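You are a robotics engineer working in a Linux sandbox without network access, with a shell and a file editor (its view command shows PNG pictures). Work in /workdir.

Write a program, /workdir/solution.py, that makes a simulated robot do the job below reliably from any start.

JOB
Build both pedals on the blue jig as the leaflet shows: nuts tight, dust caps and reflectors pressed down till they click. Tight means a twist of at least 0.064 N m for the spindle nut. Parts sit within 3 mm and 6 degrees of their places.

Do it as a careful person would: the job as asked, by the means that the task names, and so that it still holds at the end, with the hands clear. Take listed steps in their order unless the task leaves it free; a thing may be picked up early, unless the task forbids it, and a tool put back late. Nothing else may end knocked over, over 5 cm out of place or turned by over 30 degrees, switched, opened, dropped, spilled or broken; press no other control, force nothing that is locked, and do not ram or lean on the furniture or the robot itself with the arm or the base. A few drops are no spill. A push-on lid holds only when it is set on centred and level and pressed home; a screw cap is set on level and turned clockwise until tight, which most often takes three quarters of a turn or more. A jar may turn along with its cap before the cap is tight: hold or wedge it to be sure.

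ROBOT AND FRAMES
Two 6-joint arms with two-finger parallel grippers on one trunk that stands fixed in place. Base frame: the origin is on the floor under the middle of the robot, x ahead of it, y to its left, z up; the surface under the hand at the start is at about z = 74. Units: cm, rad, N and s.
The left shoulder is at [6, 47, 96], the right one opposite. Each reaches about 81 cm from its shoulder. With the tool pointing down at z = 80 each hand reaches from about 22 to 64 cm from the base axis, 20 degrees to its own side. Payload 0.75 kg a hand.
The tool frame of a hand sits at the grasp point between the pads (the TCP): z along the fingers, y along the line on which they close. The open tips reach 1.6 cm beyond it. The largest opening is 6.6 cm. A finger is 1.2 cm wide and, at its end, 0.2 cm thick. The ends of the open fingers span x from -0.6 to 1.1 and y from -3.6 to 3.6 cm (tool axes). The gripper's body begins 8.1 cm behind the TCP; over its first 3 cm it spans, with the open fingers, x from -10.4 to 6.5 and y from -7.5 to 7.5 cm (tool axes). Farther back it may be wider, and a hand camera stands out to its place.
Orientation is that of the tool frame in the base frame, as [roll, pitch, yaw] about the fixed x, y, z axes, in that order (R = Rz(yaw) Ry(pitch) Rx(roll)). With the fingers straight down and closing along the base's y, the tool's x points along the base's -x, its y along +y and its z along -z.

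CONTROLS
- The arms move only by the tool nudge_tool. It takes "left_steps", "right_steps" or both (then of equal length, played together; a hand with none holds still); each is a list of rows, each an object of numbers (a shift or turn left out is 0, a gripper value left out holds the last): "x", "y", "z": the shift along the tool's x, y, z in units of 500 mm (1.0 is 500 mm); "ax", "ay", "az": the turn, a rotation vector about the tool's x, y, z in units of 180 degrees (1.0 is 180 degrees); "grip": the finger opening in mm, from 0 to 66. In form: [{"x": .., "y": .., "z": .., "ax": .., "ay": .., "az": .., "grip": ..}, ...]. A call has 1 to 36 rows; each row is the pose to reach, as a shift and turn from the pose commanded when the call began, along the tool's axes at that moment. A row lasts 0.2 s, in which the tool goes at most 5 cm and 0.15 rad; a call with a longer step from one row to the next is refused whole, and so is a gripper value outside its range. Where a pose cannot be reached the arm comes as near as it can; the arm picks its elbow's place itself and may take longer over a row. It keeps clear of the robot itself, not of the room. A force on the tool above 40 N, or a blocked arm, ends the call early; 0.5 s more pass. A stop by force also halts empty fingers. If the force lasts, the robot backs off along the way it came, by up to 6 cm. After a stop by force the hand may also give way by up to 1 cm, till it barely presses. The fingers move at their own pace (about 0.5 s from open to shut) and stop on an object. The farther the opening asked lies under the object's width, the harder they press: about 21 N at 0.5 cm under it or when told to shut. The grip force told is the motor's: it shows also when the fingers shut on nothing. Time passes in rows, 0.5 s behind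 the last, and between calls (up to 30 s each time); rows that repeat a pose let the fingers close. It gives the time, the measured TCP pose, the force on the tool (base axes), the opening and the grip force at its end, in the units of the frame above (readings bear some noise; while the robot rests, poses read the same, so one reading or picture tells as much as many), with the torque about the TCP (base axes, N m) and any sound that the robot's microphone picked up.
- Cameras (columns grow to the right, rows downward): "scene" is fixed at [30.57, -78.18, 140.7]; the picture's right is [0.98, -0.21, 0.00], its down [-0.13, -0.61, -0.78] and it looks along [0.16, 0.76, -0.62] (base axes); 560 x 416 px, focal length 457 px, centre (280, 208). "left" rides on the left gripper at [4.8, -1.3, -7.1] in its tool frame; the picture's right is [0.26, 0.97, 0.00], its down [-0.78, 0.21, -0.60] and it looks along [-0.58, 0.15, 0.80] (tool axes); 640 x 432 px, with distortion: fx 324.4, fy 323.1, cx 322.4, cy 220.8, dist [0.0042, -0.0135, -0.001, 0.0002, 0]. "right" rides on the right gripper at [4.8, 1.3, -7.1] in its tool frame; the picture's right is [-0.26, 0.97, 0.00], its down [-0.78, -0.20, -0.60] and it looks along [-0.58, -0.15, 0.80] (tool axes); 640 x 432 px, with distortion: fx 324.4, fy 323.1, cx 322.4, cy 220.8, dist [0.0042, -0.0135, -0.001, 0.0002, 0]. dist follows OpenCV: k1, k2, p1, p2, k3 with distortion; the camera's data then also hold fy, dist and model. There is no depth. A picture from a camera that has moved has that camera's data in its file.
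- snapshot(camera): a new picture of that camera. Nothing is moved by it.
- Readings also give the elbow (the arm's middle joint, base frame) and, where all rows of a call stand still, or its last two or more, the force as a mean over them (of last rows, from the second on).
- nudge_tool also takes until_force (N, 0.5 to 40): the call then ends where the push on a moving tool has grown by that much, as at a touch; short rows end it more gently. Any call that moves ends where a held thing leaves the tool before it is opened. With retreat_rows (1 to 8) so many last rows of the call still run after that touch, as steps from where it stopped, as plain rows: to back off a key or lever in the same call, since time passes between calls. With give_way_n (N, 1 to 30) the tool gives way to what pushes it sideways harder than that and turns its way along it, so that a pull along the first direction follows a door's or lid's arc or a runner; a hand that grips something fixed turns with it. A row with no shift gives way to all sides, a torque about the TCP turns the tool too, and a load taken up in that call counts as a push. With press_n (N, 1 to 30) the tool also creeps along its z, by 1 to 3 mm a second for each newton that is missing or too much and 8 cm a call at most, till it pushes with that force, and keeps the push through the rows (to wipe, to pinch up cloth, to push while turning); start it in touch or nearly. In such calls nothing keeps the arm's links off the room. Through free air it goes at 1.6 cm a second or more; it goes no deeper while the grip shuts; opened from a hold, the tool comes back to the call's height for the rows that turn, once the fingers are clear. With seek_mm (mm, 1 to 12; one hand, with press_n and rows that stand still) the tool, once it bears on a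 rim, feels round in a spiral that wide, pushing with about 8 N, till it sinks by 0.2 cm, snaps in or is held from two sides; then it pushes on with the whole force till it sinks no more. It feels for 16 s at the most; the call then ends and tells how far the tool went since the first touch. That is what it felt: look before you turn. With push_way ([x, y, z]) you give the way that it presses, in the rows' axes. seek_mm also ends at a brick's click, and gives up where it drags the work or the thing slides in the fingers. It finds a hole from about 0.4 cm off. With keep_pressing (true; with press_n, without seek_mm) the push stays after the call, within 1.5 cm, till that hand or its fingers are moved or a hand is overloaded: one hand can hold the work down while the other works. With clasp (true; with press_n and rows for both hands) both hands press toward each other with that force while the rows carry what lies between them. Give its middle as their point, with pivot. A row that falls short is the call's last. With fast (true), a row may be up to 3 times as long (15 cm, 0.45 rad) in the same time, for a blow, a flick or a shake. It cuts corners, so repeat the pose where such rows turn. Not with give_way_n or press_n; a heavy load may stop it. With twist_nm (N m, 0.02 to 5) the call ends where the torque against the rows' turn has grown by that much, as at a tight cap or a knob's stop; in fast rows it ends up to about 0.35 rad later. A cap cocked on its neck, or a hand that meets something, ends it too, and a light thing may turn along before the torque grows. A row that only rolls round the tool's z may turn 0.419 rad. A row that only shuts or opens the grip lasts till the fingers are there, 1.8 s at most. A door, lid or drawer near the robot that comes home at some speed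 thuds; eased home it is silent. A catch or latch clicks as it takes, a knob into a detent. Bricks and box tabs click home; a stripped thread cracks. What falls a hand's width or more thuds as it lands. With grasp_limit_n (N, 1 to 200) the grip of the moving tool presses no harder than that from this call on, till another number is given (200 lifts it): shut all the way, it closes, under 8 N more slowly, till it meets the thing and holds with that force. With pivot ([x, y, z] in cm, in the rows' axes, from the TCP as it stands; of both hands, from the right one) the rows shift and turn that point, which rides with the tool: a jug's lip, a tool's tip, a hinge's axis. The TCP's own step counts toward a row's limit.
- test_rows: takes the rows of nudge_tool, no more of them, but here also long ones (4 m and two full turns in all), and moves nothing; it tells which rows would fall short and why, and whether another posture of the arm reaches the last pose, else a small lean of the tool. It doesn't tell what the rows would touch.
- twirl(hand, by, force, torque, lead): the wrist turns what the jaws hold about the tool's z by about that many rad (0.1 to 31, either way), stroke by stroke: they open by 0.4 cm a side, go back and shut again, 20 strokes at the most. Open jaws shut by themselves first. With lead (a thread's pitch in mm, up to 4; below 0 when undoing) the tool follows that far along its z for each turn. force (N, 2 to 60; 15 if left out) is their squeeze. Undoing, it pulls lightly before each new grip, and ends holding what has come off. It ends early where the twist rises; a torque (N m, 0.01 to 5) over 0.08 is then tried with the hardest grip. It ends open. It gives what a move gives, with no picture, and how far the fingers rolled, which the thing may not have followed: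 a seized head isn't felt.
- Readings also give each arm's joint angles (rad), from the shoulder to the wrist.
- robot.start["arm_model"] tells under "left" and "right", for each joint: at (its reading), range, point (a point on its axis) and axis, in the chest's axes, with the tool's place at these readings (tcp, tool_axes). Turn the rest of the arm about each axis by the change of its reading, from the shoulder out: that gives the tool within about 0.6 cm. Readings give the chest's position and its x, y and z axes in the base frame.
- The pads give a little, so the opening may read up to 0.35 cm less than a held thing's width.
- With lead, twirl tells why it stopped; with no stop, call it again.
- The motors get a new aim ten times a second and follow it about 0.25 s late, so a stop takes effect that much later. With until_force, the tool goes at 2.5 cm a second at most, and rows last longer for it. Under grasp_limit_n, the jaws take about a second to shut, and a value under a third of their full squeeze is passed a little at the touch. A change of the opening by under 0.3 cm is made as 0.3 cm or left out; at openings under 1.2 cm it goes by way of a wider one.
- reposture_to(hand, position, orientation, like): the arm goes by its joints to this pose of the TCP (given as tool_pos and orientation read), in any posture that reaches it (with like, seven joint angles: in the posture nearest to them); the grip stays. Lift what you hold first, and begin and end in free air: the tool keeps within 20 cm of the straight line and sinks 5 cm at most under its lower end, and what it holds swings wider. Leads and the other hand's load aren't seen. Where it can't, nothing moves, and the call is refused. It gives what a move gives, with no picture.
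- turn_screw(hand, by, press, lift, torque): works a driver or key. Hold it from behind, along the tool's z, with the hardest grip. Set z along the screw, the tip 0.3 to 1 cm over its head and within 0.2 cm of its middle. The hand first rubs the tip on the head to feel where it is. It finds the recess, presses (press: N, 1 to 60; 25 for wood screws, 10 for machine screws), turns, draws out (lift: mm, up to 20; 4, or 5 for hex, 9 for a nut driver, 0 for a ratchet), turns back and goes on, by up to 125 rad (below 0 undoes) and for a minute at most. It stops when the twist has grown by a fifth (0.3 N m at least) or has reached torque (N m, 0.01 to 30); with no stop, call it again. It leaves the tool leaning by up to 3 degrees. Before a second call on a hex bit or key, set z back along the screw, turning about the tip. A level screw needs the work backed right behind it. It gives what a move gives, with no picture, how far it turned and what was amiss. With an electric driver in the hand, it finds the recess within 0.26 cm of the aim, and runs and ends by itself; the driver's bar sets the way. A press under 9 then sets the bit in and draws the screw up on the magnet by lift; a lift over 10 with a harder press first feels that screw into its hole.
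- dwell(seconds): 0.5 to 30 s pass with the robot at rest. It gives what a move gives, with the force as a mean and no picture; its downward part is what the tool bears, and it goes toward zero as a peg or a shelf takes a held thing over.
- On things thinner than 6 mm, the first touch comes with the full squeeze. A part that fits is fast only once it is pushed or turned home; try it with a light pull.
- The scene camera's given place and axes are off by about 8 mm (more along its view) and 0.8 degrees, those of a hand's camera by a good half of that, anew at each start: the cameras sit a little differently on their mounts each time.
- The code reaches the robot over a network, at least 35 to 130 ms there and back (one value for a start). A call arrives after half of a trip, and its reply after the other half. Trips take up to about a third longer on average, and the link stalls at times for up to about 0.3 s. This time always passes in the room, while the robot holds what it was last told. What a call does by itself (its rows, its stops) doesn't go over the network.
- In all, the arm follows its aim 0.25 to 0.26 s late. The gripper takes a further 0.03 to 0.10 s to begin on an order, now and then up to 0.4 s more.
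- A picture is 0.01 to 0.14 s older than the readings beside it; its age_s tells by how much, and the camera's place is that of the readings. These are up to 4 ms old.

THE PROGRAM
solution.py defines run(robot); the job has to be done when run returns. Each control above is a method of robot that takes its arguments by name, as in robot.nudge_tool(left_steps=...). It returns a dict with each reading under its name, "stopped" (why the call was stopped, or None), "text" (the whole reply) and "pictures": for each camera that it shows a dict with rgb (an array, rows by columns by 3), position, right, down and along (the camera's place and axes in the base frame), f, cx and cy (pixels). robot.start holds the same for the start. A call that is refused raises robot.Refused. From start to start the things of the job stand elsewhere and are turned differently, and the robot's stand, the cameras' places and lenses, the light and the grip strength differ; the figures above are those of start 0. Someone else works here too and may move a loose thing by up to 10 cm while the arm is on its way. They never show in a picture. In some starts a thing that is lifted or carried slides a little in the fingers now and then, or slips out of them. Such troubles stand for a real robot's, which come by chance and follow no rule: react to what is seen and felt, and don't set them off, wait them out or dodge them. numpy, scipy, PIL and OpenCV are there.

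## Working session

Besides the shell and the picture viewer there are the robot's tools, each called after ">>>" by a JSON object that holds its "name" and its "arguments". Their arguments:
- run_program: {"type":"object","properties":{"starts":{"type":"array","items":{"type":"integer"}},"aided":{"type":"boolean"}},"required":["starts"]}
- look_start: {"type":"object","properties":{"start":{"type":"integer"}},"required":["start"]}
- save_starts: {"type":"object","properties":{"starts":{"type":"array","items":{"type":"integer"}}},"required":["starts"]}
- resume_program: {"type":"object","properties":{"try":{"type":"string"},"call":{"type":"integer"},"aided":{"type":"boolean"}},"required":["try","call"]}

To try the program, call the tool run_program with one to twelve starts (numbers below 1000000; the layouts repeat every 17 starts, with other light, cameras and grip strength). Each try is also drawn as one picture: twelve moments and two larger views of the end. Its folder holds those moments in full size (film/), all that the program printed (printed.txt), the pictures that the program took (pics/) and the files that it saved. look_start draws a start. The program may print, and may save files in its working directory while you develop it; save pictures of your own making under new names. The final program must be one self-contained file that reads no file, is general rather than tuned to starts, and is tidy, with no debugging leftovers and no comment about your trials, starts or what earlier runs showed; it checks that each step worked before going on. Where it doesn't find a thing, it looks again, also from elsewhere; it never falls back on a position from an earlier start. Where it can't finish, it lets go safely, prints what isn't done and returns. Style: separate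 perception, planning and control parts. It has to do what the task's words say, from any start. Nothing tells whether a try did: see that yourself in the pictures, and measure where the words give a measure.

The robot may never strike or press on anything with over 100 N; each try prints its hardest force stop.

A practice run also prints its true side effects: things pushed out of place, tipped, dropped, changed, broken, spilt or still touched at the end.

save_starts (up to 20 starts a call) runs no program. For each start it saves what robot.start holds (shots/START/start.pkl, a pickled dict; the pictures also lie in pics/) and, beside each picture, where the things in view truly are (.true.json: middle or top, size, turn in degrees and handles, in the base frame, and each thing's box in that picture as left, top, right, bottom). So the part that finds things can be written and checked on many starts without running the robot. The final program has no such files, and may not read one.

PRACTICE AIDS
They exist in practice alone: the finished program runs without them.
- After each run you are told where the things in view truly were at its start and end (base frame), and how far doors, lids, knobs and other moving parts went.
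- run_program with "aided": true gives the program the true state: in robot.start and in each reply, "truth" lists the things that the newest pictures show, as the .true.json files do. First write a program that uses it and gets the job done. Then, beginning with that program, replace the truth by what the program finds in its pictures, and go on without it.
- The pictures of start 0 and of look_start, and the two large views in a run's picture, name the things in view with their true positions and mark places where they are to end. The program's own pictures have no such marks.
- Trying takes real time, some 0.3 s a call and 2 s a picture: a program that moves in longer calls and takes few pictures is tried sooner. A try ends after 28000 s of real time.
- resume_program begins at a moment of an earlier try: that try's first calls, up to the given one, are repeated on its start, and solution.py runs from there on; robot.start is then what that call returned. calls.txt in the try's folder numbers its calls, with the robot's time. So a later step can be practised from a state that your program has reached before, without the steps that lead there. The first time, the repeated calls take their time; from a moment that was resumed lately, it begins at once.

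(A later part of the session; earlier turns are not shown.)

View /workdir/tmp/a.png

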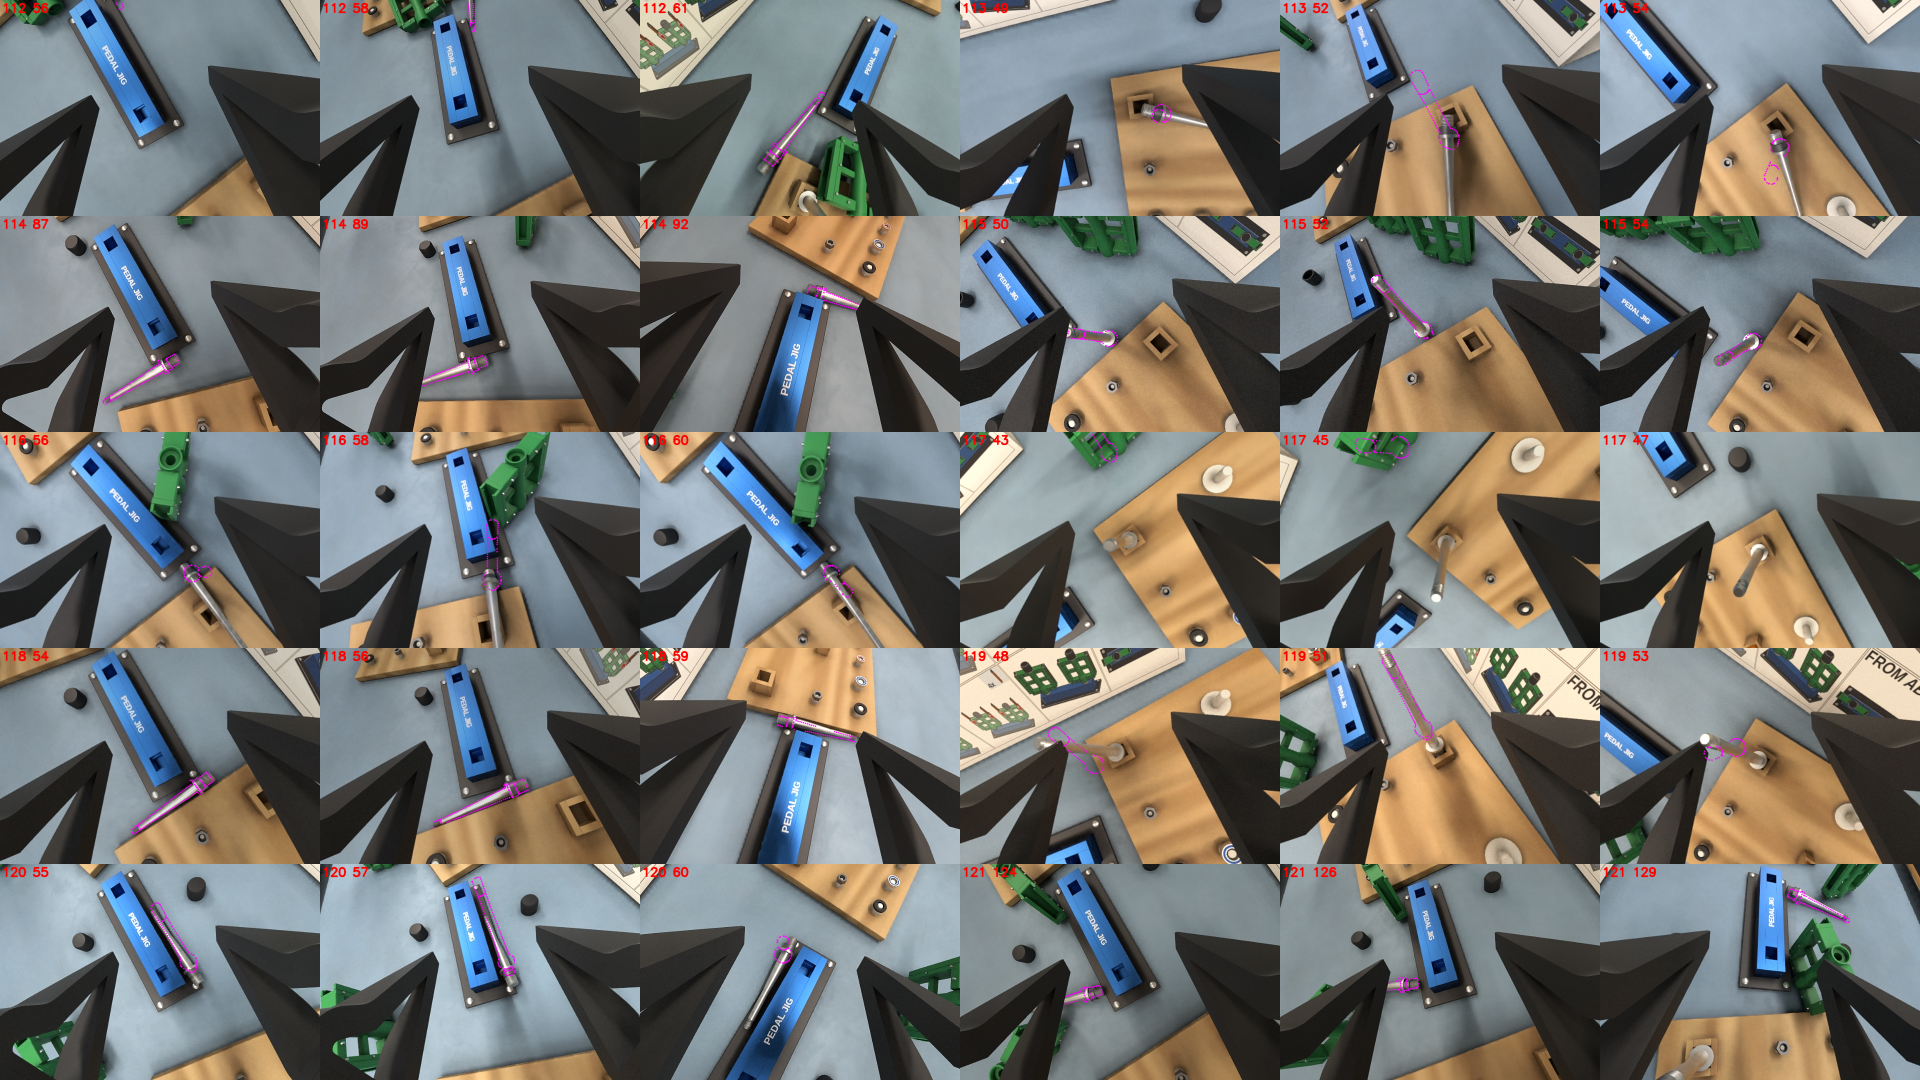

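```bash
cd /workdir; wc -l src/*.py; cat src/p0_head.py src/p1_shape.py src/p2_things.py
```

```text
    88 src/p0_head.py
   118 src/p1_shape.py
   105 src/p2_things.py
   120 src/p3_filter.py
   274 src/p4_view.py
   140 src/p5_hand.py
   389 src/p6_scene.py
   435 src/p7_plan.py
   114 src/p8_arm.py
   362 src/p9_skills.py
   264 src/pa_job.py
  2409 total
"""Builds two platform pedals on the blue jig, in the order of the leaflet.

Perception fits solid models of the things to the edges in the pictures and keeps their poses,
with the errors of arms and cameras, in one Kalman filter. Planning picks grasps that the arms
reach without touching anything else. Control brings the soft arms to those poses.
Lengths are in cm, angles in rad, forces in N.
"""
import collections
import contextlib
import functools
import itertools
import math

import cv2
import numpy as np
from scipy.spatial import ConvexHull
from scipy.spatial.transform import Rotation

# ======================================================================================
# Geometry
# ======================================================================================

DEG = math.pi / 180
EX, EY, EZ = np.eye(3)


def turn(vector):
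    """The rotation matrix of a rotation vector."""
    return cv2.Rodrigues(np.asarray(vector, float))[0]


def turn_vector(matrix):
    return Rotation.from_matrix(matrix).as_rotvec()


def rx(angle):
    return turn(EX * angle)


def ry(angle):
    return turn(EY * angle)


def rz(angle):
    return turn(EZ * angle)


def pose(position=(0, 0, 0), axes=None):
    result = np.eye(4)
    result[:3, 3] = position
    if axes is not None:
        result[:3, :3] = axes
    return result


def inverse(frame):
    return pose(-frame[:3, :3].T @ frame[:3, 3], frame[:3, :3].T)


def apply(frame, points):
    return np.asarray(points, float) @ frame[:3, :3].T + frame[:3, 3]


def shifted(frame, shift):
    return pose(frame[:3, 3] + shift, frame[:3, :3])


def skew(v):
    return np.array([[0, -v[2], v[1]], [v[2], 0, -v[0]], [-v[1], v[0], 0]])


def unit(v):
    return v / np.maximum(np.linalg.norm(v, axis=-1, keepdims=True), 1e-12)


def wrap(angle, period=2 * math.pi):
    return (angle + period / 2) % period - period / 2


def angle_between(a, b):
    return math.acos(np.clip(unit(a) @ unit(b), -1, 1))


def twist_about(point, axes=np.eye(3)):
    """Maps a shift of a point and a turn about it, both along axes, to a twist about the origin."""
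    return np.block([[axes, skew(point) @ axes], [np.zeros((3, 3)), axes]])


# ======================================================================================
# Perception: solid models
# ======================================================================================

COLOURS = dict(
    table=(135, 148, 158), wood=(205, 160, 105), jig=(35, 85, 150), socket=(10, 30, 70),
    plate=(62, 56, 55), screw=(205, 198, 190), green=(40, 115, 55), bore=(18, 58, 28),
    orange=(215, 120, 25), black=(42, 40, 40), finger=(44, 40, 38), steel=(165, 158, 150),
    white=(212, 200, 182), blue=(55, 80, 150), red=(190, 55, 50), brass=(185, 140, 30),
    nut=(112, 107, 104), hollow=(4, 4, 4), shiny=(170, 165, 160))
COLOUR_ID = {name: k for k, name in enumerate(COLOURS)}
CREASED = [COLOUR_ID['green'], COLOUR_ID['jig'], COLOUR_ID['black']]
GLINTING = [COLOUR_ID['shiny'], COLOUR_ID['brass']]


def colour_features(rgb):
    """Log brightness and two log colour ratios: their steps hardly depend on the light."""
    mix = np.array([[0.2, 0.2, 0.2], [0.71, -0.71, 0], [0.41, 0.41, -0.82]], np.float32)
    return np.log(np.asarray(rgb, np.float32) + 35) @ mix.T


NOMINAL = colour_features(list(COLOURS.values()))


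def box(x, y, z, colour):
    """A solid from its three ranges; a single number stands for a range about zero."""
    ranges = [r if np.ndim(r) else (-r, r) for r in (x, y, z)]
    return np.array(list(itertools.product(*ranges)), float), colour


def cylinder(radius, z, colour, at=(0, 0), sides=24):
    """An upright cylinder, or with two radii a cone."""
    angles = (np.arange(sides) + 0.5) * 2 * math.pi / sides
    rims = [np.column_stack([at[0] + r * np.cos(angles), at[1] + r * np.sin(angles), np.full(sides, h)])
            for r, h in zip(np.broadcast_to(radius, 2), z)]
    return np.vstack(rims), colour


class Shape:
    """A rigid thing made of coloured convex solids. Only the first `outlined` of them give edges.
    With a bore, 'through' or 'blind', the last solid is a hole along z."""

    def __init__(self, solids, outlined=None, bore=None):
        self.bore = bore
        self.solids = [points for points, _ in solids]
        self.points = np.vstack([points for points, _ in solids])
        self.colours = np.array([COLOUR_ID[colour] for _, colour in solids])
        self.centres = np.array([(p.min(0) + p.max(0)) / 2 for p, _ in solids])
        self.radii = np.array([np.linalg.norm(p - c, axis=1).max() for (p, _), c in zip(solids, self.centres)])
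        self.planes, ends, sides, owners, first = [], [], [], [], 0
        for k, (points, _) in enumerate(solids):
            hull = ConvexHull(points)
            self.planes.append(np.unique(hull.equations.round(6), axis=0))
            for f, corner in np.ndindex(hull.neighbors.shape):
                g = hull.neighbors[f, corner]
                normals = hull.equations[[f, g], :3]
                if f < g and normals[0] @ normals[1] < 0.9999 and (outlined is None or k < outlined):
                    ends.append(first + np.delete(hull.simplices[f], corner))
                    sides.append(normals)
                    owners.append(k - bool(bore and k == len(solids) - 1))
            first += len(points)
        self.ends = np.array(ends, int).reshape(-1, 2)
        self.sides = np.array(sides).reshape(-1, 2, 3)
        self.owners = np.array(owners, int)
        self.sharp = np.sum(self.sides[:, 0] * self.sides[:, 1], axis=1) < 0.7
        self.middle = (self.points.min(0) + self.points.max(0)) / 2
        self.radius = np.linalg.norm(self.points - self.middle, axis=1).max()

    def visible_edges(self, eye):
        """The outlines and sharp edges that face the eye."""
        facing = np.einsum('ijk,ik->ij', self.sides, eye - self.points[self.ends[:, 0]]) > 0
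        return np.flatnonzero((facing[:, 0] != facing[:, 1]) | (self.sharp & facing.all(1)))

    def cast(self, eye, rays):
        """Distance, solid and face where each unit ray from the eye first hits."""
        depth, solid, face = np.full(len(rays), np.inf), np.zeros(len(rays), int), np.zeros(len(rays), int)
        offsets = self.centres - eye
        along = rays @ offsets.T
        near = (np.sum(offsets ** 2, axis=1) - along ** 2 < self.radii ** 2) & (along > -self.radii)
        for k in np.flatnonzero(near.any(0)):
            which, planes = np.flatnonzero(near[:, k]), self.planes[k]
            slope = rays[which] @ planes[:, :3].T
            slope[slope == 0] = 1e-12
            reach = -(planes[:, :3] @ eye + planes[:, 3]) / slope
            entries, exits = np.where(slope < 0, reach, -np.inf), np.where(slope > 0, reach, np.inf)
            entry = entries.max(1)
            hit = (entry < exits.min(1)) & (entry > 0) & (entry < depth[which])
            if self.bore and k == len(self.planes) - 1:
                passing = hit & (np.abs(planes[exits.argmin(1), 2]) > 0.9)
                depth[which[passing & (self.bore == 'through')]] = np.inf
                hit &= ~passing
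            depth[which[hit]], solid[which[hit]], face[which[hit]] = entry[hit], k, entries.argmax(1)[hit]
        return depth, solid, face

    def distance(self, points, limit=3.0):
        """How far each point lies outside the shape: a lower bound, good up to limit."""
        result = np.full(len(points), limit)
        near = np.linalg.norm(points[:, None] - self.centres, axis=2) < self.radii + limit
        for k in np.flatnonzero(near.any(0)):
            which, planes = near[:, k], self.planes[k]
            outside = (points[which] @ planes[:, :3].T + planes[:, 3]).max(1)
            result[which] = np.minimum(result[which], outside)
        return result

    def surface(self, spacing):
        """Points all over the solids, about a spacing apart, with all their corners."""
        steps = [np.linspace(0, 1, math.ceil(4 * radius / spacing) + 1) for radius in self.radii]
        points = np.vstack([np.array([(u, v, 1 - u - v) for u in step for v in step if u + v < 1.001]) @ solid[face]
                            for solid, step in zip(self.solids, steps) for face in ConvexHull(solid).simplices])
        return np.vstack([self.points, points[np.unique(np.round(points / spacing), axis=0, return_index=True)[1]]])


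def ring_shape(height, bore, *bands, sides=24):
    """A flat ring whose faces show (radius, colour) bands from the outside in."""
    solids = [cylinder(r, (-0.003 * k, height + 0.003 * k), c, sides=sides) for k, (r, c) in enumerate(bands)]
    return Shape(solids + [cylinder(bore, (-0.012, height + 0.012), 'shiny')], bore='through')


TABLE = 74.0
TRAY_HEIGHT = 1.4
JIG_TOP = 3.1
SOCKET_Y = 6.8
SOCKET_FLOOR = 1.2
PEG_HEIGHT = 0.9
SPINDLE_LENGTH = 12.6
FRAME_TOP = 8.31
CHANNEL_X = 4.3
REFLECTOR_LENGTH = 6.2
NUT_HOME = 11.67
NUT_PITCH = 0.125
CAP_HEIGHT = 2.0
FINGER_TIP = 1.6

# Where the left tray holds its parts, from the middle of its row of rings; the right one mirrors it.
TRAY_PLACES = {'spindle': (15.2, -8.7, 0), 'seal': (0, -8.7, PEG_HEIGHT), 'inner bearing': (0, -2.9, PEG_HEIGHT),
               'outer bearing': (0, 2.9, PEG_HEIGHT), 'washer': (0, 8.7, PEG_HEIGHT), 'nut': (7.2, -8.7, PEG_HEIGHT),
               'reflector 1': (7.2, 3.1, 0), 'reflector 2': (7.2, 8.9, 0)}


def tray_shape(side):
    solids = [box((-3.47, 19.42), (-12.34 * side, 12.56 * side), (-TRAY_HEIGHT, 0), 'wood'),
              cylinder(1.7, (0, 0.37), 'white', (15.26, 4.32 * side)),
              cylinder(0.5, (0, 2.4), 'white', (15.26, 4.32 * side), 8)]
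    for name, (x, y, z) in TRAY_PLACES.items():
        y *= side
        if z:
            solids.append(cylinder(0.6, (0, z - 0.01), 'steel', (x, y), 8))
        else:
            half_x, half_y, top = (1.3, 1.4, 1.5) if name == 'spindle' else (1.1, 0.7, 1.4)
            solids.append(box((x - half_x, x + half_x), (y - half_y, y + half_y), (0, top), 'wood'))
    return Shape(solids, outlined=2)


def jig_shape():
    """The plate, the block, its sockets and screws, and last the place of its lettering."""
    solids = [box(3.59, 10.81, (0, 0.5), 'plate'), box(1.83, 9.2, (0.5, JIG_TOP), 'jig')]
    for end in (-1, 1):
        solids.append(box(0.77, (end * SOCKET_Y - 0.89, end * SOCKET_Y + 0.89), (1, JIG_TOP + 0.003), 'socket'))
        solids += [cylinder(0.44, (0.1, 0.56), 'screw', (x, end * 10.01), 12) for x in (-2.81, 2.81)]
    return Shape(solids + [box(0.8, 3.6, (1, JIG_TOP + 0.003), 'jig')], outlined=len(solids))


def leaflet_shape():
    """The leaning card, from the middle of its foot."""
    corners = [(x + back, y, z) for x, z in ((0, 0), (15, 26)) for y in (-21.2, 21.2) for back in (0, 0.4)]
    return Shape([(np.array(corners, float), 'white')])


def body_shape():
    """The pedal body, with its barrel along z and its channels at the ends of x.
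    The barrel is a little short, so that the bearing in its bore shows."""
    solids = [cylinder(1.28, (0, 1.55), 'green'), cylinder((1.28, 0.91), (1.55, 2.6), 'green'),
              cylinder(0.91, (2.6, 6.4), 'green'), cylinder((0.91, 1.03), (6.4, 7.25), 'green'),
              cylinder(1.03, (7.25, 8.7), 'green'), cylinder(0.87, (8.3, 8.703), 'bore')]
    for end in (-1, 1):
        for x, y, z in (((1.03, 4), 0.99, (7.48, FRAME_TOP)), ((1.03, 4), 0.99, (0.69, 1.47)),
                        ((0.9, 3.5), 0.28, (4.11, 4.87)), ((3.45, 4), 0.99, (1.47, 7.48)),
                        ((4, 4.75), 0.75, (1.45, 2)), ((4, 4.75), (0.75, 0.99), (1.45, FRAME_TOP)),
                        ((4, 4.75), (-0.75, -0.99), (1.45, FRAME_TOP)), ((4.6, 4.75), (0.56, 0.75), (2, FRAME_TOP)),
                        ((4.6, 4.75), (-0.56, -0.75), (2, FRAME_TOP))):
            solids.append(box(end * np.array(x), y, z, 'green'))
    return Shape(solids)


def finger_shape(side):
    """One finger in the tool's axes, with the gap shut; its wedge gives edges and its root only hides."""
    wedge = [(x, y, FINGER_TIP) for x in (-0.17, 0.82) for y in (0, 0.18)]
    wedge += [(-1.79, 0.44, -3), (-1.79, 2.18, -3), (1.32, 0.44, -3), (1.74, 2.18, -3)]
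    root = [(-1.6, 0.42, -2.4), (1.6, 0.42, -2.4), (-1.6, 2.0, -2.4), (1.7, 2.1, -2.4), (2.6, 0.5, -3.2),
            (2.7, 2.9, -3.2), (0, 3.4, -4), (2.7, 0.8, -8), (2.7, 3.6, -8), (-3.4, 0.8, -8), (-3.4, 3.6, -8)]
    return Shape([(np.array(points) * [1, side, 1], 'finger') for points in (wedge, root)], outlined=1)


SHAPES = {
    'spindle': Shape([cylinder(0.69, (0, 1.2), 'shiny'), cylinder(0.85, (1.2, 2.05), 'nut', sides=6),
                      cylinder(1.05, (2.05, 2.35), 'shiny'), cylinder(0.59, (2.35, 3.3), 'shiny'),
                      cylinder((0.59, 0.36), (3.3, 10), 'shiny'), cylinder(0.36, (10, 11.4), 'shiny'),
                      cylinder(0.36, (11.4, SPINDLE_LENGTH), 'steel')]),
    'seal': ring_shape(0.3, 0.6, (1.08, 'black')),
    'inner bearing': ring_shape(0.5, 0.6, (1.07, 'steel'), (0.93, 'blue'), (0.73, 'steel')),
    'outer bearing': ring_shape(0.5, 0.39, (0.81, 'steel'), (0.67, 'red'), (0.52, 'steel')),
    'washer': ring_shape(0.2, 0.4, (0.8, 'brass')),
    'nut': ring_shape(0.6, 0.43, (0.74, 'nut'), sides=6),
    'cap': Shape([cylinder(1.29, (0, 1.62), 'black'), cylinder((1.29, 1.09), (1.62, CAP_HEIGHT), 'black'),
                  cylinder(1.03, (-0.003, 1.8), 'hollow')], outlined=2, bore='blind'),
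    'reflector': Shape([box(0.21, 0.64, (0, 5.6), 'orange'), box(0.22, 0.66, (5.6, REFLECTOR_LENGTH), 'black')]),
    'body': body_shape()}

# The least turn about z, in degrees, after which a part looks the same; the others are round.
PERIODS = {'spindle': 60, 'nut': 60, 'reflector': 180, 'body': 180}

# How a part rests steadily on a level top, and how else it may land there.
UPRIGHT, INVERTED, LYING, LYING_TURNED = np.eye(3), ry(math.pi), ry(90 * DEG), ry(90 * DEG) @ rz(90 * DEG)
RESTS = {kind: [UPRIGHT] for kind in SHAPES} | {'spindle': [ry(93.7 * DEG)], 'reflector': [LYING], 'cap': [UPRIGHT, INVERTED, LYING]}
LANDINGS = {kind: [LYING] for kind in SHAPES} | {'spindle': [UPRIGHT], 'reflector': [LYING_TURNED], 'cap': [],
                                                 'body': [ry(1 * DEG) @ LYING_TURNED, LYING, INVERTED]}


def resting(shape, axes, spot):
    """The pose in which a shape with some axes has its middle over a spot and touches the spot's level."""
    middle = axes @ shape.middle
    return pose(spot - [middle[0], middle[1], (shape.points @ axes[2]).min()], axes)
```

```bash
cd /workdir; cat src/p3_filter.py src/p4_view.py
```

```text
# ======================================================================================
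# Perception: the filter of poses
# ======================================================================================

class Belief:
    """The joint covariance of all uncertain poses and errors; each member owns some of its rows."""

    def __init__(self):
        self.cov = np.zeros((0, 0))
        self.members = []

    def add(self, member, sigmas):
        first = len(self.cov)
        self.cov = np.pad(self.cov, (0, len(sigmas)))
        rows = slice(first, len(self.cov))
        self.cov[rows, rows] = np.diag(np.square(sigmas))
        self.members.append(member)
        return rows

    def zero(self):
        return np.zeros(len(self.cov))

    @contextlib.contextmanager
    def trying(self):
        """Whatever is taken in meanwhile is forgotten afterwards."""
        cov, states = self.cov.copy(), [dict(vars(member)) for member in self.members]
        yield
        self.cov = cov
        for member, state in zip(self.members, states):
            vars(member).update(state)

    def commit(self, delta, information):
        for member in self.members:
            member.correct(delta[member.rows])
        cov = np.linalg.solve(np.eye(len(delta)) + self.cov @ information, self.cov)
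        self.cov = (cov + cov.T) / 2

    def observe(self, rows, errors, sigmas):
        """Takes in measurements: rows times the change of the belief should be errors."""
        rows = np.atleast_2d(rows) / np.reshape(sigmas, (-1, 1))
        gain = np.linalg.solve(rows @ self.cov @ rows.T + np.eye(len(rows)), np.atleast_1d(errors) / sigmas)
        self.commit(self.cov @ rows.T @ gain, rows.T @ rows)


def spread(shift, angle):
    """Six standard deviations from a shift and a turn in degrees, each one number or three."""
    return np.concatenate([np.broadcast_to(shift, 3), np.broadcast_to(angle, 3) * DEG])


class Frame:
    """An uncertain pose in a parent frame, or in the base frame."""

    def __init__(self, belief, parent, local, sigmas):
        self.belief, self.parent, self.local = belief, parent, local
        self.rows = belief.add(self, sigmas)

    def corrected(self, delta):
        return pose(self.local[:3, 3] + delta[:3], turn(delta[3:]) @ self.local[:3, :3])

    def correct(self, delta):
        self.local = self.corrected(delta)

    def placed(self, delta):
        """The pose in the base frame under a change of the belief, and its twist per row."""
        above, jacobian = self.parent.placed(delta) if self.parent else (np.eye(4), np.zeros((6, len(delta))))
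        result = above @ self.corrected(delta[self.rows])
        jacobian[:, self.rows] += twist_about(result[:3, 3], above[:3, :3])
        return result, jacobian

    @property
    def pose(self):
        return self.parent.pose @ self.local if self.parent else self.local

    @property
    def position(self):
        return self.pose[:3, 3]

    @property
    def axis(self):
        return self.pose[:3, 2]

    def seen_from(self, other):
        """The pose in another frame, and its shift and turn there per row of the belief."""
        (own, jacobian), (above, carried) = self.placed(self.belief.zero()), other.placed(self.belief.zero())
        return inverse(above) @ own, np.linalg.solve(twist_about(own[:3, 3], above[:3, :3]), jacobian - carried)

    def loosen(self, sigmas, about=None):
        """Adds doubt along the parent's axes, or along and about the axes of a pose in the base frame."""
        change = np.eye(6)
        if about is not None:
            about = inverse(self.parent.pose) @ about if self.parent else about
            change = twist_about(about[:3, 3] - self.local[:3, 3], about[:3, :3])
        self.belief.cov[self.rows, self.rows] += change @ np.diag(np.square(sigmas)) @ change.T

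    def reset(self, parent, local, sigmas):
        """Forgets what was known and starts from a new pose."""
        self.parent, self.local = parent, local
        self.belief.cov[self.rows] = 0
        self.belief.cov[:, self.rows] = 0
        self.loosen(sigmas)

    def attach(self, parent):
        """Keeps the pose and what is known of it, but moves with another parent from now on."""
        zero, cov = self.belief.zero(), self.belief.cov
        own, jacobian = self.placed(zero)
        above, carried = parent.placed(zero) if parent else (np.eye(4), 0)
        change = np.eye(len(zero))
        change[self.rows] = np.linalg.solve(twist_about(own[:3, 3], above[:3, :3]), jacobian - carried)
        self.belief.cov = change @ cov @ change.T
        self.parent, self.local = parent, inverse(above) @ own


class Thing(Frame):
    """A frame with a shape that the cameras can see."""

    def __init__(self, belief, name, shape, parent, local, sigmas):
        super().__init__(belief, parent, local, sigmas)
        self.name, self.shape = name, shape


# ======================================================================================
# Perception: fitting the models to a picture
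# ======================================================================================

class Outline:
    """Points along the edges that a thing should show, with the colour step expected across each."""

    def __init__(self, thing, points, normals, steps, creases):
        self.thing, self.points, self.normals, self.steps, self.creases = thing, points, normals, steps, creases
        self.targets = self.strengths = self.residuals = np.zeros(len(points))

    def support(self):
        """The share of the outline that the picture bears out."""
        weights = np.where(self.creases, 0.3, 1.0)
        found = np.minimum(2 * self.strengths, 1) * (np.abs(self.residuals) < 1.5)
        return float(weights @ found / (weights.sum() + 3))


class View:
    """One picture, the frame of the camera that took it and the things that may show in it."""

    def __init__(self, picture, camera, things):
        self.rgb, self.camera, self.things, self.belief = picture['rgb'], camera, things, camera.belief
        self.focal = np.array([picture['f'], picture.get('fy', picture['f'])])
        self.centre = np.array([picture['cx'], picture['cy']])
        self.dist = np.array(picture.get('dist', np.zeros(5)), float)
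        self.size = np.array(self.rgb.shape[1::-1])
        self.features = colour_features(self.rgb)
        self.count = 0

    def _distort(self, flat):
        k1, k2, p1, p2, k3 = self.dist
        x, y = flat[..., 0], flat[..., 1]
        r2 = np.minimum(x * x + y * y, 2.5)
        tangent = np.stack([2 * p1 * x * y + p2 * (r2 + 2 * x * x), p1 * (r2 + 2 * y * y) + 2 * p2 * x * y], -1)
        return flat * (1 + r2 * (k1 + r2 * (k2 + r2 * k3)))[..., None] + tangent

    def project(self, local):
        """Pixels of points given in the camera's frame."""
        return self._distort(local[..., :2] / np.maximum(local[..., 2:], 0.5)) * self.focal + self.centre

    def rays(self, pixels):
        """Unit rays in the camera's frame through pixels."""
        seen = flat = (pixels - self.centre) / self.focal
        for _ in range(2):
            flat = flat + seen - self._distort(flat)
        return unit(np.concatenate([flat, np.ones_like(flat[..., :1])], -1))

    def pixels(self, points):
        """Pixels of points given in the base frame."""
        return self.project(apply(inverse(self.camera.pose), points))

    def inside(self, pixels, margin=3):
        return np.all((pixels > margin) & (pixels < self.size - 1 - margin), axis=-1)

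    def on_level(self, pixels, height):
        """Where the rays through pixels meet a level plane."""
        camera = self.camera.pose
        rays = self.rays(np.asarray(pixels, float)) @ camera[:3, :3].T
        return camera[:3, 3] + rays * ((height - camera[2, 3]) / np.minimum(rays[..., 2:], -1e-3))

    def cast(self, pixels, delta, without=None):
        """Depth, thing (-1 for none), solid, face and colour that the models show at pixels."""
        rays, camera = self.rays(pixels), self.camera.placed(delta)[0]
        depth, hits = np.full(len(rays), np.inf), np.full((4, len(rays)), -1)
        hits[3] = COLOUR_ID['table']
        for k, thing in enumerate(self.things):
            eye = inverse(thing.placed(delta)[0]) @ camera
            reach, solid, face = thing.shape.cast(eye[:3, 3], rays @ eye[:3, :3].T)
            nearer = (reach < depth) & (thing is not without)
            depth[nearer] = reach[nearer]
            hits[:, nearer] = np.stack([np.full(len(rays), k), solid, face, thing.shape.colours[solid]])[:, nearer]
        return (depth, *hits)

    def silhouette(self, solids, place, mask=None):
        """A mask of the pixels that solids cover at a pose."""
        mask = np.zeros(self.rgb.shape[:2], np.uint8) if mask is None else mask
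        local = inverse(self.camera.pose) @ place
        for points in solids:
            seen = apply(local, points)
            if seen[:, 2].max() > 1:
                corners = np.round(16 * self.project(seen).clip(-4000, 4000)).astype(np.int32)
                cv2.fillConvexPoly(mask, cv2.convexHull(corners), 1, shift=4)
        return mask

    def _edge_points(self, thing, camera, delta, spacing):
        """Evenly spaced points on a thing's edges within the picture, with their solids and normals."""
        shape, local = thing.shape, inverse(camera) @ thing.placed(delta)[0]
        edges = shape.visible_edges(inverse(local)[:3, 3])
        ends = shape.points[shape.ends[edges]]
        lengths = np.linalg.norm(np.diff(self.project(apply(local, ends)), axis=1)[:, 0], axis=1).clip(1e-6, 900)
        total = np.concatenate([[0], np.cumsum(lengths)])
        marks = np.arange(spacing / 2, total[-1], spacing)
        edge = np.searchsorted(total, marks) - 1
        share = ((marks - total[edge]) / lengths[edge])[:, None]
        points = ends[edge, 0] * (1 - share) + ends[edge, 1] * share
        seen = apply(local, points)
        pixels = self.project(seen)
        tangents = unit(self.project(apply(local, points + 0.01 * unit(ends[edge, 1] - ends[edge, 0]))) - pixels)
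        keep = self.inside(pixels) & (seen[:, 2] > 2)
        return [a[keep] for a in (points, pixels, tangents[:, ::-1] * [1, -1], np.linalg.norm(seen, axis=1),
                                  shape.owners[edges[edge]])]

    def outlines(self, things, delta, spacing=3.0):
        """The outlines of things as the camera should see them, without their hidden stretches."""
        camera = self.camera.placed(delta)[0]
        parts = [self._edge_points(thing, camera, delta, spacing) for thing in things]
        points, pixels, normals, depths, solids = map(np.concatenate, zip(*parts))
        owners = np.repeat([self.things.index(thing) for thing in things], [len(part[0]) for part in parts])
        probes = pixels + np.array([-0.5, 0.5, -1.6, 1.6])[:, None, None] * normals
        reach, thing, solid, face, colour = (a.reshape(4, -1) for a in self.cast(probes.reshape(-1, 2), delta))
        own = ((thing == owners) & (solid == solids) & (np.abs(reach - depths) < 0.03 * depths))[:2]
        covered = (reach[:2] < depths - 0.03 * depths).any(0)
        crease = colour[2] == colour[3]
        broken = (np.abs(np.minimum(reach[0], 999) - np.minimum(reach[1], 999)) > 0.3) | (own.all(0) & (face[0] != face[1]))
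        usable = own.any(0) & ~covered & (colour[:2] == colour[2:]).all(0)
        usable &= ~crease | (broken & np.isin(colour[2], CREASED))
        outward, steps = np.where(own[0], 1.0, -1.0)[:, None], NOMINAL[colour[3]] - NOMINAL[colour[2]]
        crease |= np.isin(colour[2:], GLINTING).any(0) | (np.linalg.norm(steps, axis=1) < 0.15)
        steps = np.where(crease[:, None], [0.2, 0, 0], steps * outward)
        chosen = [(one, usable & (owners == self.things.index(one))) for one in things]
        return [Outline(one, points[k], (normals * outward)[k], steps[k], crease[k]) for one, k in chosen if k.sum() >= 5]

    @functools.lru_cache(maxsize=5)
    def _slopes(self, scale):
        """Colour steps to the right and downward, blurred to a scale."""
        blurred = cv2.GaussianBlur(self.features, (0, 0), scale) * (2.5 * math.hypot(scale, 1.2) / 8)
        return cv2.Sobel(blurred, -1, 1, 0), cv2.Sobel(blurred, -1, 0, 1)

    def _response(self, outline, pixels, scale):
        """How well the colour steps at pixels (points by trials by 2) match those of the outline.
        Where the hue changes as it should, shade may make either side the brighter one."""
        where = np.ascontiguousarray(pixels, np.float32)
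        right, down = (cv2.remap(s, where, None, cv2.INTER_LINEAR) for s in self._slopes(scale))
        normals, size = outline.normals[:, None, None].astype(np.float32), np.linalg.norm(outline.steps, axis=1)[:, None]
        across = right * normals[..., 0] + down * normals[..., 1]
        along = np.einsum('ijk,ik->ij', across, (outline.steps / size).astype(np.float32))
        hue = np.linalg.norm(outline.steps[:, 1:], axis=1, keepdims=True) + 1e-6
        tint = np.einsum('ijk,ik->ij', across[..., 1:], (outline.steps[:, 1:] / hue).astype(np.float32))
        shaded = np.hypot(tint, across[..., 0]) * np.clip(tint / (0.3 * hue), 0, 1) * (hue > 0.2)
        along = np.where(outline.creases[:, None], np.linalg.norm(across, axis=2), np.maximum(along, shaded))
        purity = along ** 2 / (np.sum(right ** 2 + down ** 2, axis=2) + 4e-4)
        return along, np.minimum(along / (0.6 * size), 1) * purity

    def _motion(self, outline, delta):
        """The outline's pixels, their change with a twist of the thing, and that twist per row."""
        (camera, carried), (place, jacobian) = self.camera.placed(delta), outline.thing.placed(delta)
        points = apply(place, outline.points)
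        x, y, z = (local := apply(inverse(camera), points)).T
        slope = np.array([[1 / z, 0 * z, -x / z ** 2], [0 * z, 1 / z, -y / z ** 2]]).transpose(2, 0, 1)
        slope = slope * self.focal[:, None] @ camera[:3, :3].T
        return self.project(local), np.concatenate([slope, np.cross(points[:, None], slope)], 2), jacobian - carried

    def _match(self, outline, delta, reach):
        """Looks along each normal for the nearest edge of the right colours."""
        pixels = self._motion(outline, delta)[0]
        offsets = np.arange(-reach - 1, reach + 1.1, 0.5)
        along, score = self._response(outline, pixels[:, None] + offsets[:, None] * outline.normals[:, None], 0.8)
        peaks = (along[:, 2:-2] >= along[:, 1:-3]) & (along[:, 2:-2] > along[:, 3:-1])
        best = np.argmax(score[:, 2:-2] * peaks * np.exp(-(offsets[2:-2] / reach) ** 2), axis=1) + 2
        rows = np.arange(len(best))
        before, peak, after = (along[rows, best + k] for k in (-2, 0, 2))
        fine = np.clip((before - after) / np.minimum(2 * (before - 2 * peak + after), -1e-6), -0.5, 0.5)
        outline.targets = np.sum(pixels * outline.normals, axis=1) + offsets[best] + fine
        outline.strengths = score[rows, best] * peaks[rows, best - 2]

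    def _step(self, outlines, delta, tolerance):
        """One robust Gauss-Newton step; each outline may be a little wider or larger than its model."""
        information, pull = np.zeros_like(self.belief.cov), np.zeros_like(delta)
        for outline in outlines:
            pixels, motion, twist = self._motion(outline, delta)
            outline.residuals = outline.targets - np.sum(pixels * outline.normals, axis=1)
            weights = outline.strengths * np.where(outline.creases, 0.4, 1) / (1 + (outline.residuals / tolerance) ** 2) ** 2
            weights = weights / (0.6 ** 2 * (1 + weights.sum() / 40))
            growth = np.sum((pixels - pixels.mean(0)) * outline.normals, axis=1) * 0.025 / outline.thing.shape.radius
            rows = np.column_stack([np.einsum('ij,ijk->ik', outline.normals, motion), outline.residuals,
                                    np.full(len(weights), 0.4), growth])
            sums = rows.T @ (rows * weights[:, None])
            sums = sums[:7, :7] - sums[:7, 7:] @ np.linalg.solve(sums[7:, 7:] + np.eye(2), sums[7:, :7])
            information += twist.T @ sums[:6, :6] @ twist
            pull += twist.T @ sums[:6, 6]
        cov = self.belief.cov
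        return np.linalg.solve(np.eye(len(delta)) + cov @ information, cov @ (pull + information @ delta)), information

    def _search(self, outlines, rng):
        """Tries many poses that the belief allows, from coarse to fine, and returns the best."""
        zero = self.belief.zero()
        values, vectors = np.linalg.eigh(self.belief.cov)
        root = vectors * np.sqrt(np.maximum(values, 0))
        every = max(1, sum(len(o.points) for o in outlines) // 200)
        few = [Outline(o.thing, *(a[::every] for a in (o.points, o.normals, o.steps, o.creases))) for o in outlines]
        starts, motions = zip(*[(p, m @ (t @ root)) for p, m, t in (self._motion(o, zero) for o in few)])
        stacked = np.concatenate(motions).reshape(-1, len(zero))
        _, sizes, modes = np.linalg.svd(stacked / math.sqrt(len(stacked) / 2), full_matrices=False)
        modes, sizes = modes[:7], sizes[:7]
        best, width = np.zeros((1, len(sizes))), 1.4 * sizes[0]
        while width > 1.5:
            scale = float(2 ** np.clip(round(math.log2(width / 4)), 0, 3))
            trials = best[rng.integers(len(best), size=700)]
            trials[1:] += rng.normal(size=(699, len(sizes))) * np.minimum(width / np.maximum(sizes, 1e-6), 1.2)
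            score = -0.003 * np.sum(trials ** 2, axis=1) * sum(len(o.points) for o in few)
            for outline, start, motion in zip(few, starts, motions):
                pixels = start[:, None] + (motion @ modes.T @ trials.T).transpose(0, 2, 1)
                score += np.where(outline.creases, 0.3, 1) @ self._response(outline, pixels, scale)[1]
            best, width = trials[np.argsort(-score)[:8]], width / 2.2
        return root @ modes.T @ best[0]

    def match(self, things, seed=0):
        """How well things can be made to fit, with that change of the belief and its information."""
        delta, information = self.belief.zero(), np.zeros_like(self.belief.cov)
        outlines = self.outlines(things, delta) if things else []
        if outlines:
            delta = self._search(outlines, np.random.default_rng(seed))
            for passes in (((7, 4.0), (5, 2.5)), ((4, 1.8), (3, 1.3), (2, 1.0))):
                outlines = self.outlines(things, delta)
                for reach, tolerance in passes:
                    for outline in outlines:
                        self._match(outline, delta, reach)
                    for _ in range(2):
                        delta, information = self._step(outlines, delta, tolerance)
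        counts = [len(outline.points) for outline in outlines]
        self.count = sum(counts)
        return np.dot(counts, [outline.support() for outline in outlines]) / max(self.count, 1), delta, information

    def fit(self, things, least=0.45):
        """Fits things together and, if the picture bears them out, takes the fit into the belief."""
        support, delta, information = self.match(things)
        if support >= least:
            self.belief.commit(delta, information)
        return support

    def track(self, thing, doubts, about=None, least=0.45):
        """Fits a thing that may have moved, allowing for the least of some doubts that gives a good fit."""
        before, best = self.belief.cov, (-np.inf,)
        for k, doubt in enumerate(doubts):
            self.belief.cov = before.copy()
            thing.loosen(doubt, about)
            support, delta, information = self.match([thing])
            if support - 0.05 * k > best[0]:
                best = support - 0.05 * k, support, delta, information, self.belief.cov
            if support > 0.72:
                break
        _, support, delta, information, cov = best
        self.belief.cov = cov if support >= least else before
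        if support >= least:
            self.belief.commit(delta, information)
        return support

    def _inner_pixels(self, thing, place):
        pixels = np.argwhere(cv2.erode(self.silhouette(thing.shape.solids, place), np.ones((3, 3), np.uint8)))
        return pixels[::len(pixels) // 600 + 1]

    def likeness(self, thing, delta):
        """How well the light and shade within a thing agree with its model, lit from above."""
        place = self.camera.pose @ inverse(self.camera.placed(delta)[0]) @ thing.placed(delta)[0]
        pixels = self._inner_pixels(thing, place)
        _, owner, solid, face, colour = self.cast(pixels[:, ::-1].astype(float), delta)
        own = owner == self.things.index(thing)
        if own.sum() < 20:
            return 0.0
        upward = np.array([thing.shape.planes[s][f, :3] for s, f in zip(solid[own], face[own])]) @ place[2, :3]
        errors = self.features[(*pixels[own].T, 0)] - NOMINAL[colour[own], 0] - 0.17 * upward
        return math.exp(-np.mean(np.abs(errors - np.median(errors))) / 0.07)

    def presence(self, thing):
        """The share of a thing's pixels whose colour is more like its own than like that of what lies behind it.
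        It is about a half where the colours don't tell."""
        pixels, weights = self._inner_pixels(thing, thing.pose), np.array([0.2, 1, 1])
        front, behind = (self.cast(pixels[:, ::-1].astype(float), self.belief.zero(), without)[4] for without in (None, thing))
        seen, telling = self.features[(*pixels.T,)], np.square(NOMINAL[front] - NOMINAL[behind]) @ weights > 0.2 ** 2
        nearer = np.square(seen - NOMINAL[front]) @ weights < np.square(seen - NOMINAL[behind]) @ weights
        return (np.sum(nearer & telling) + 8) / (np.sum(telling) + 16)
```

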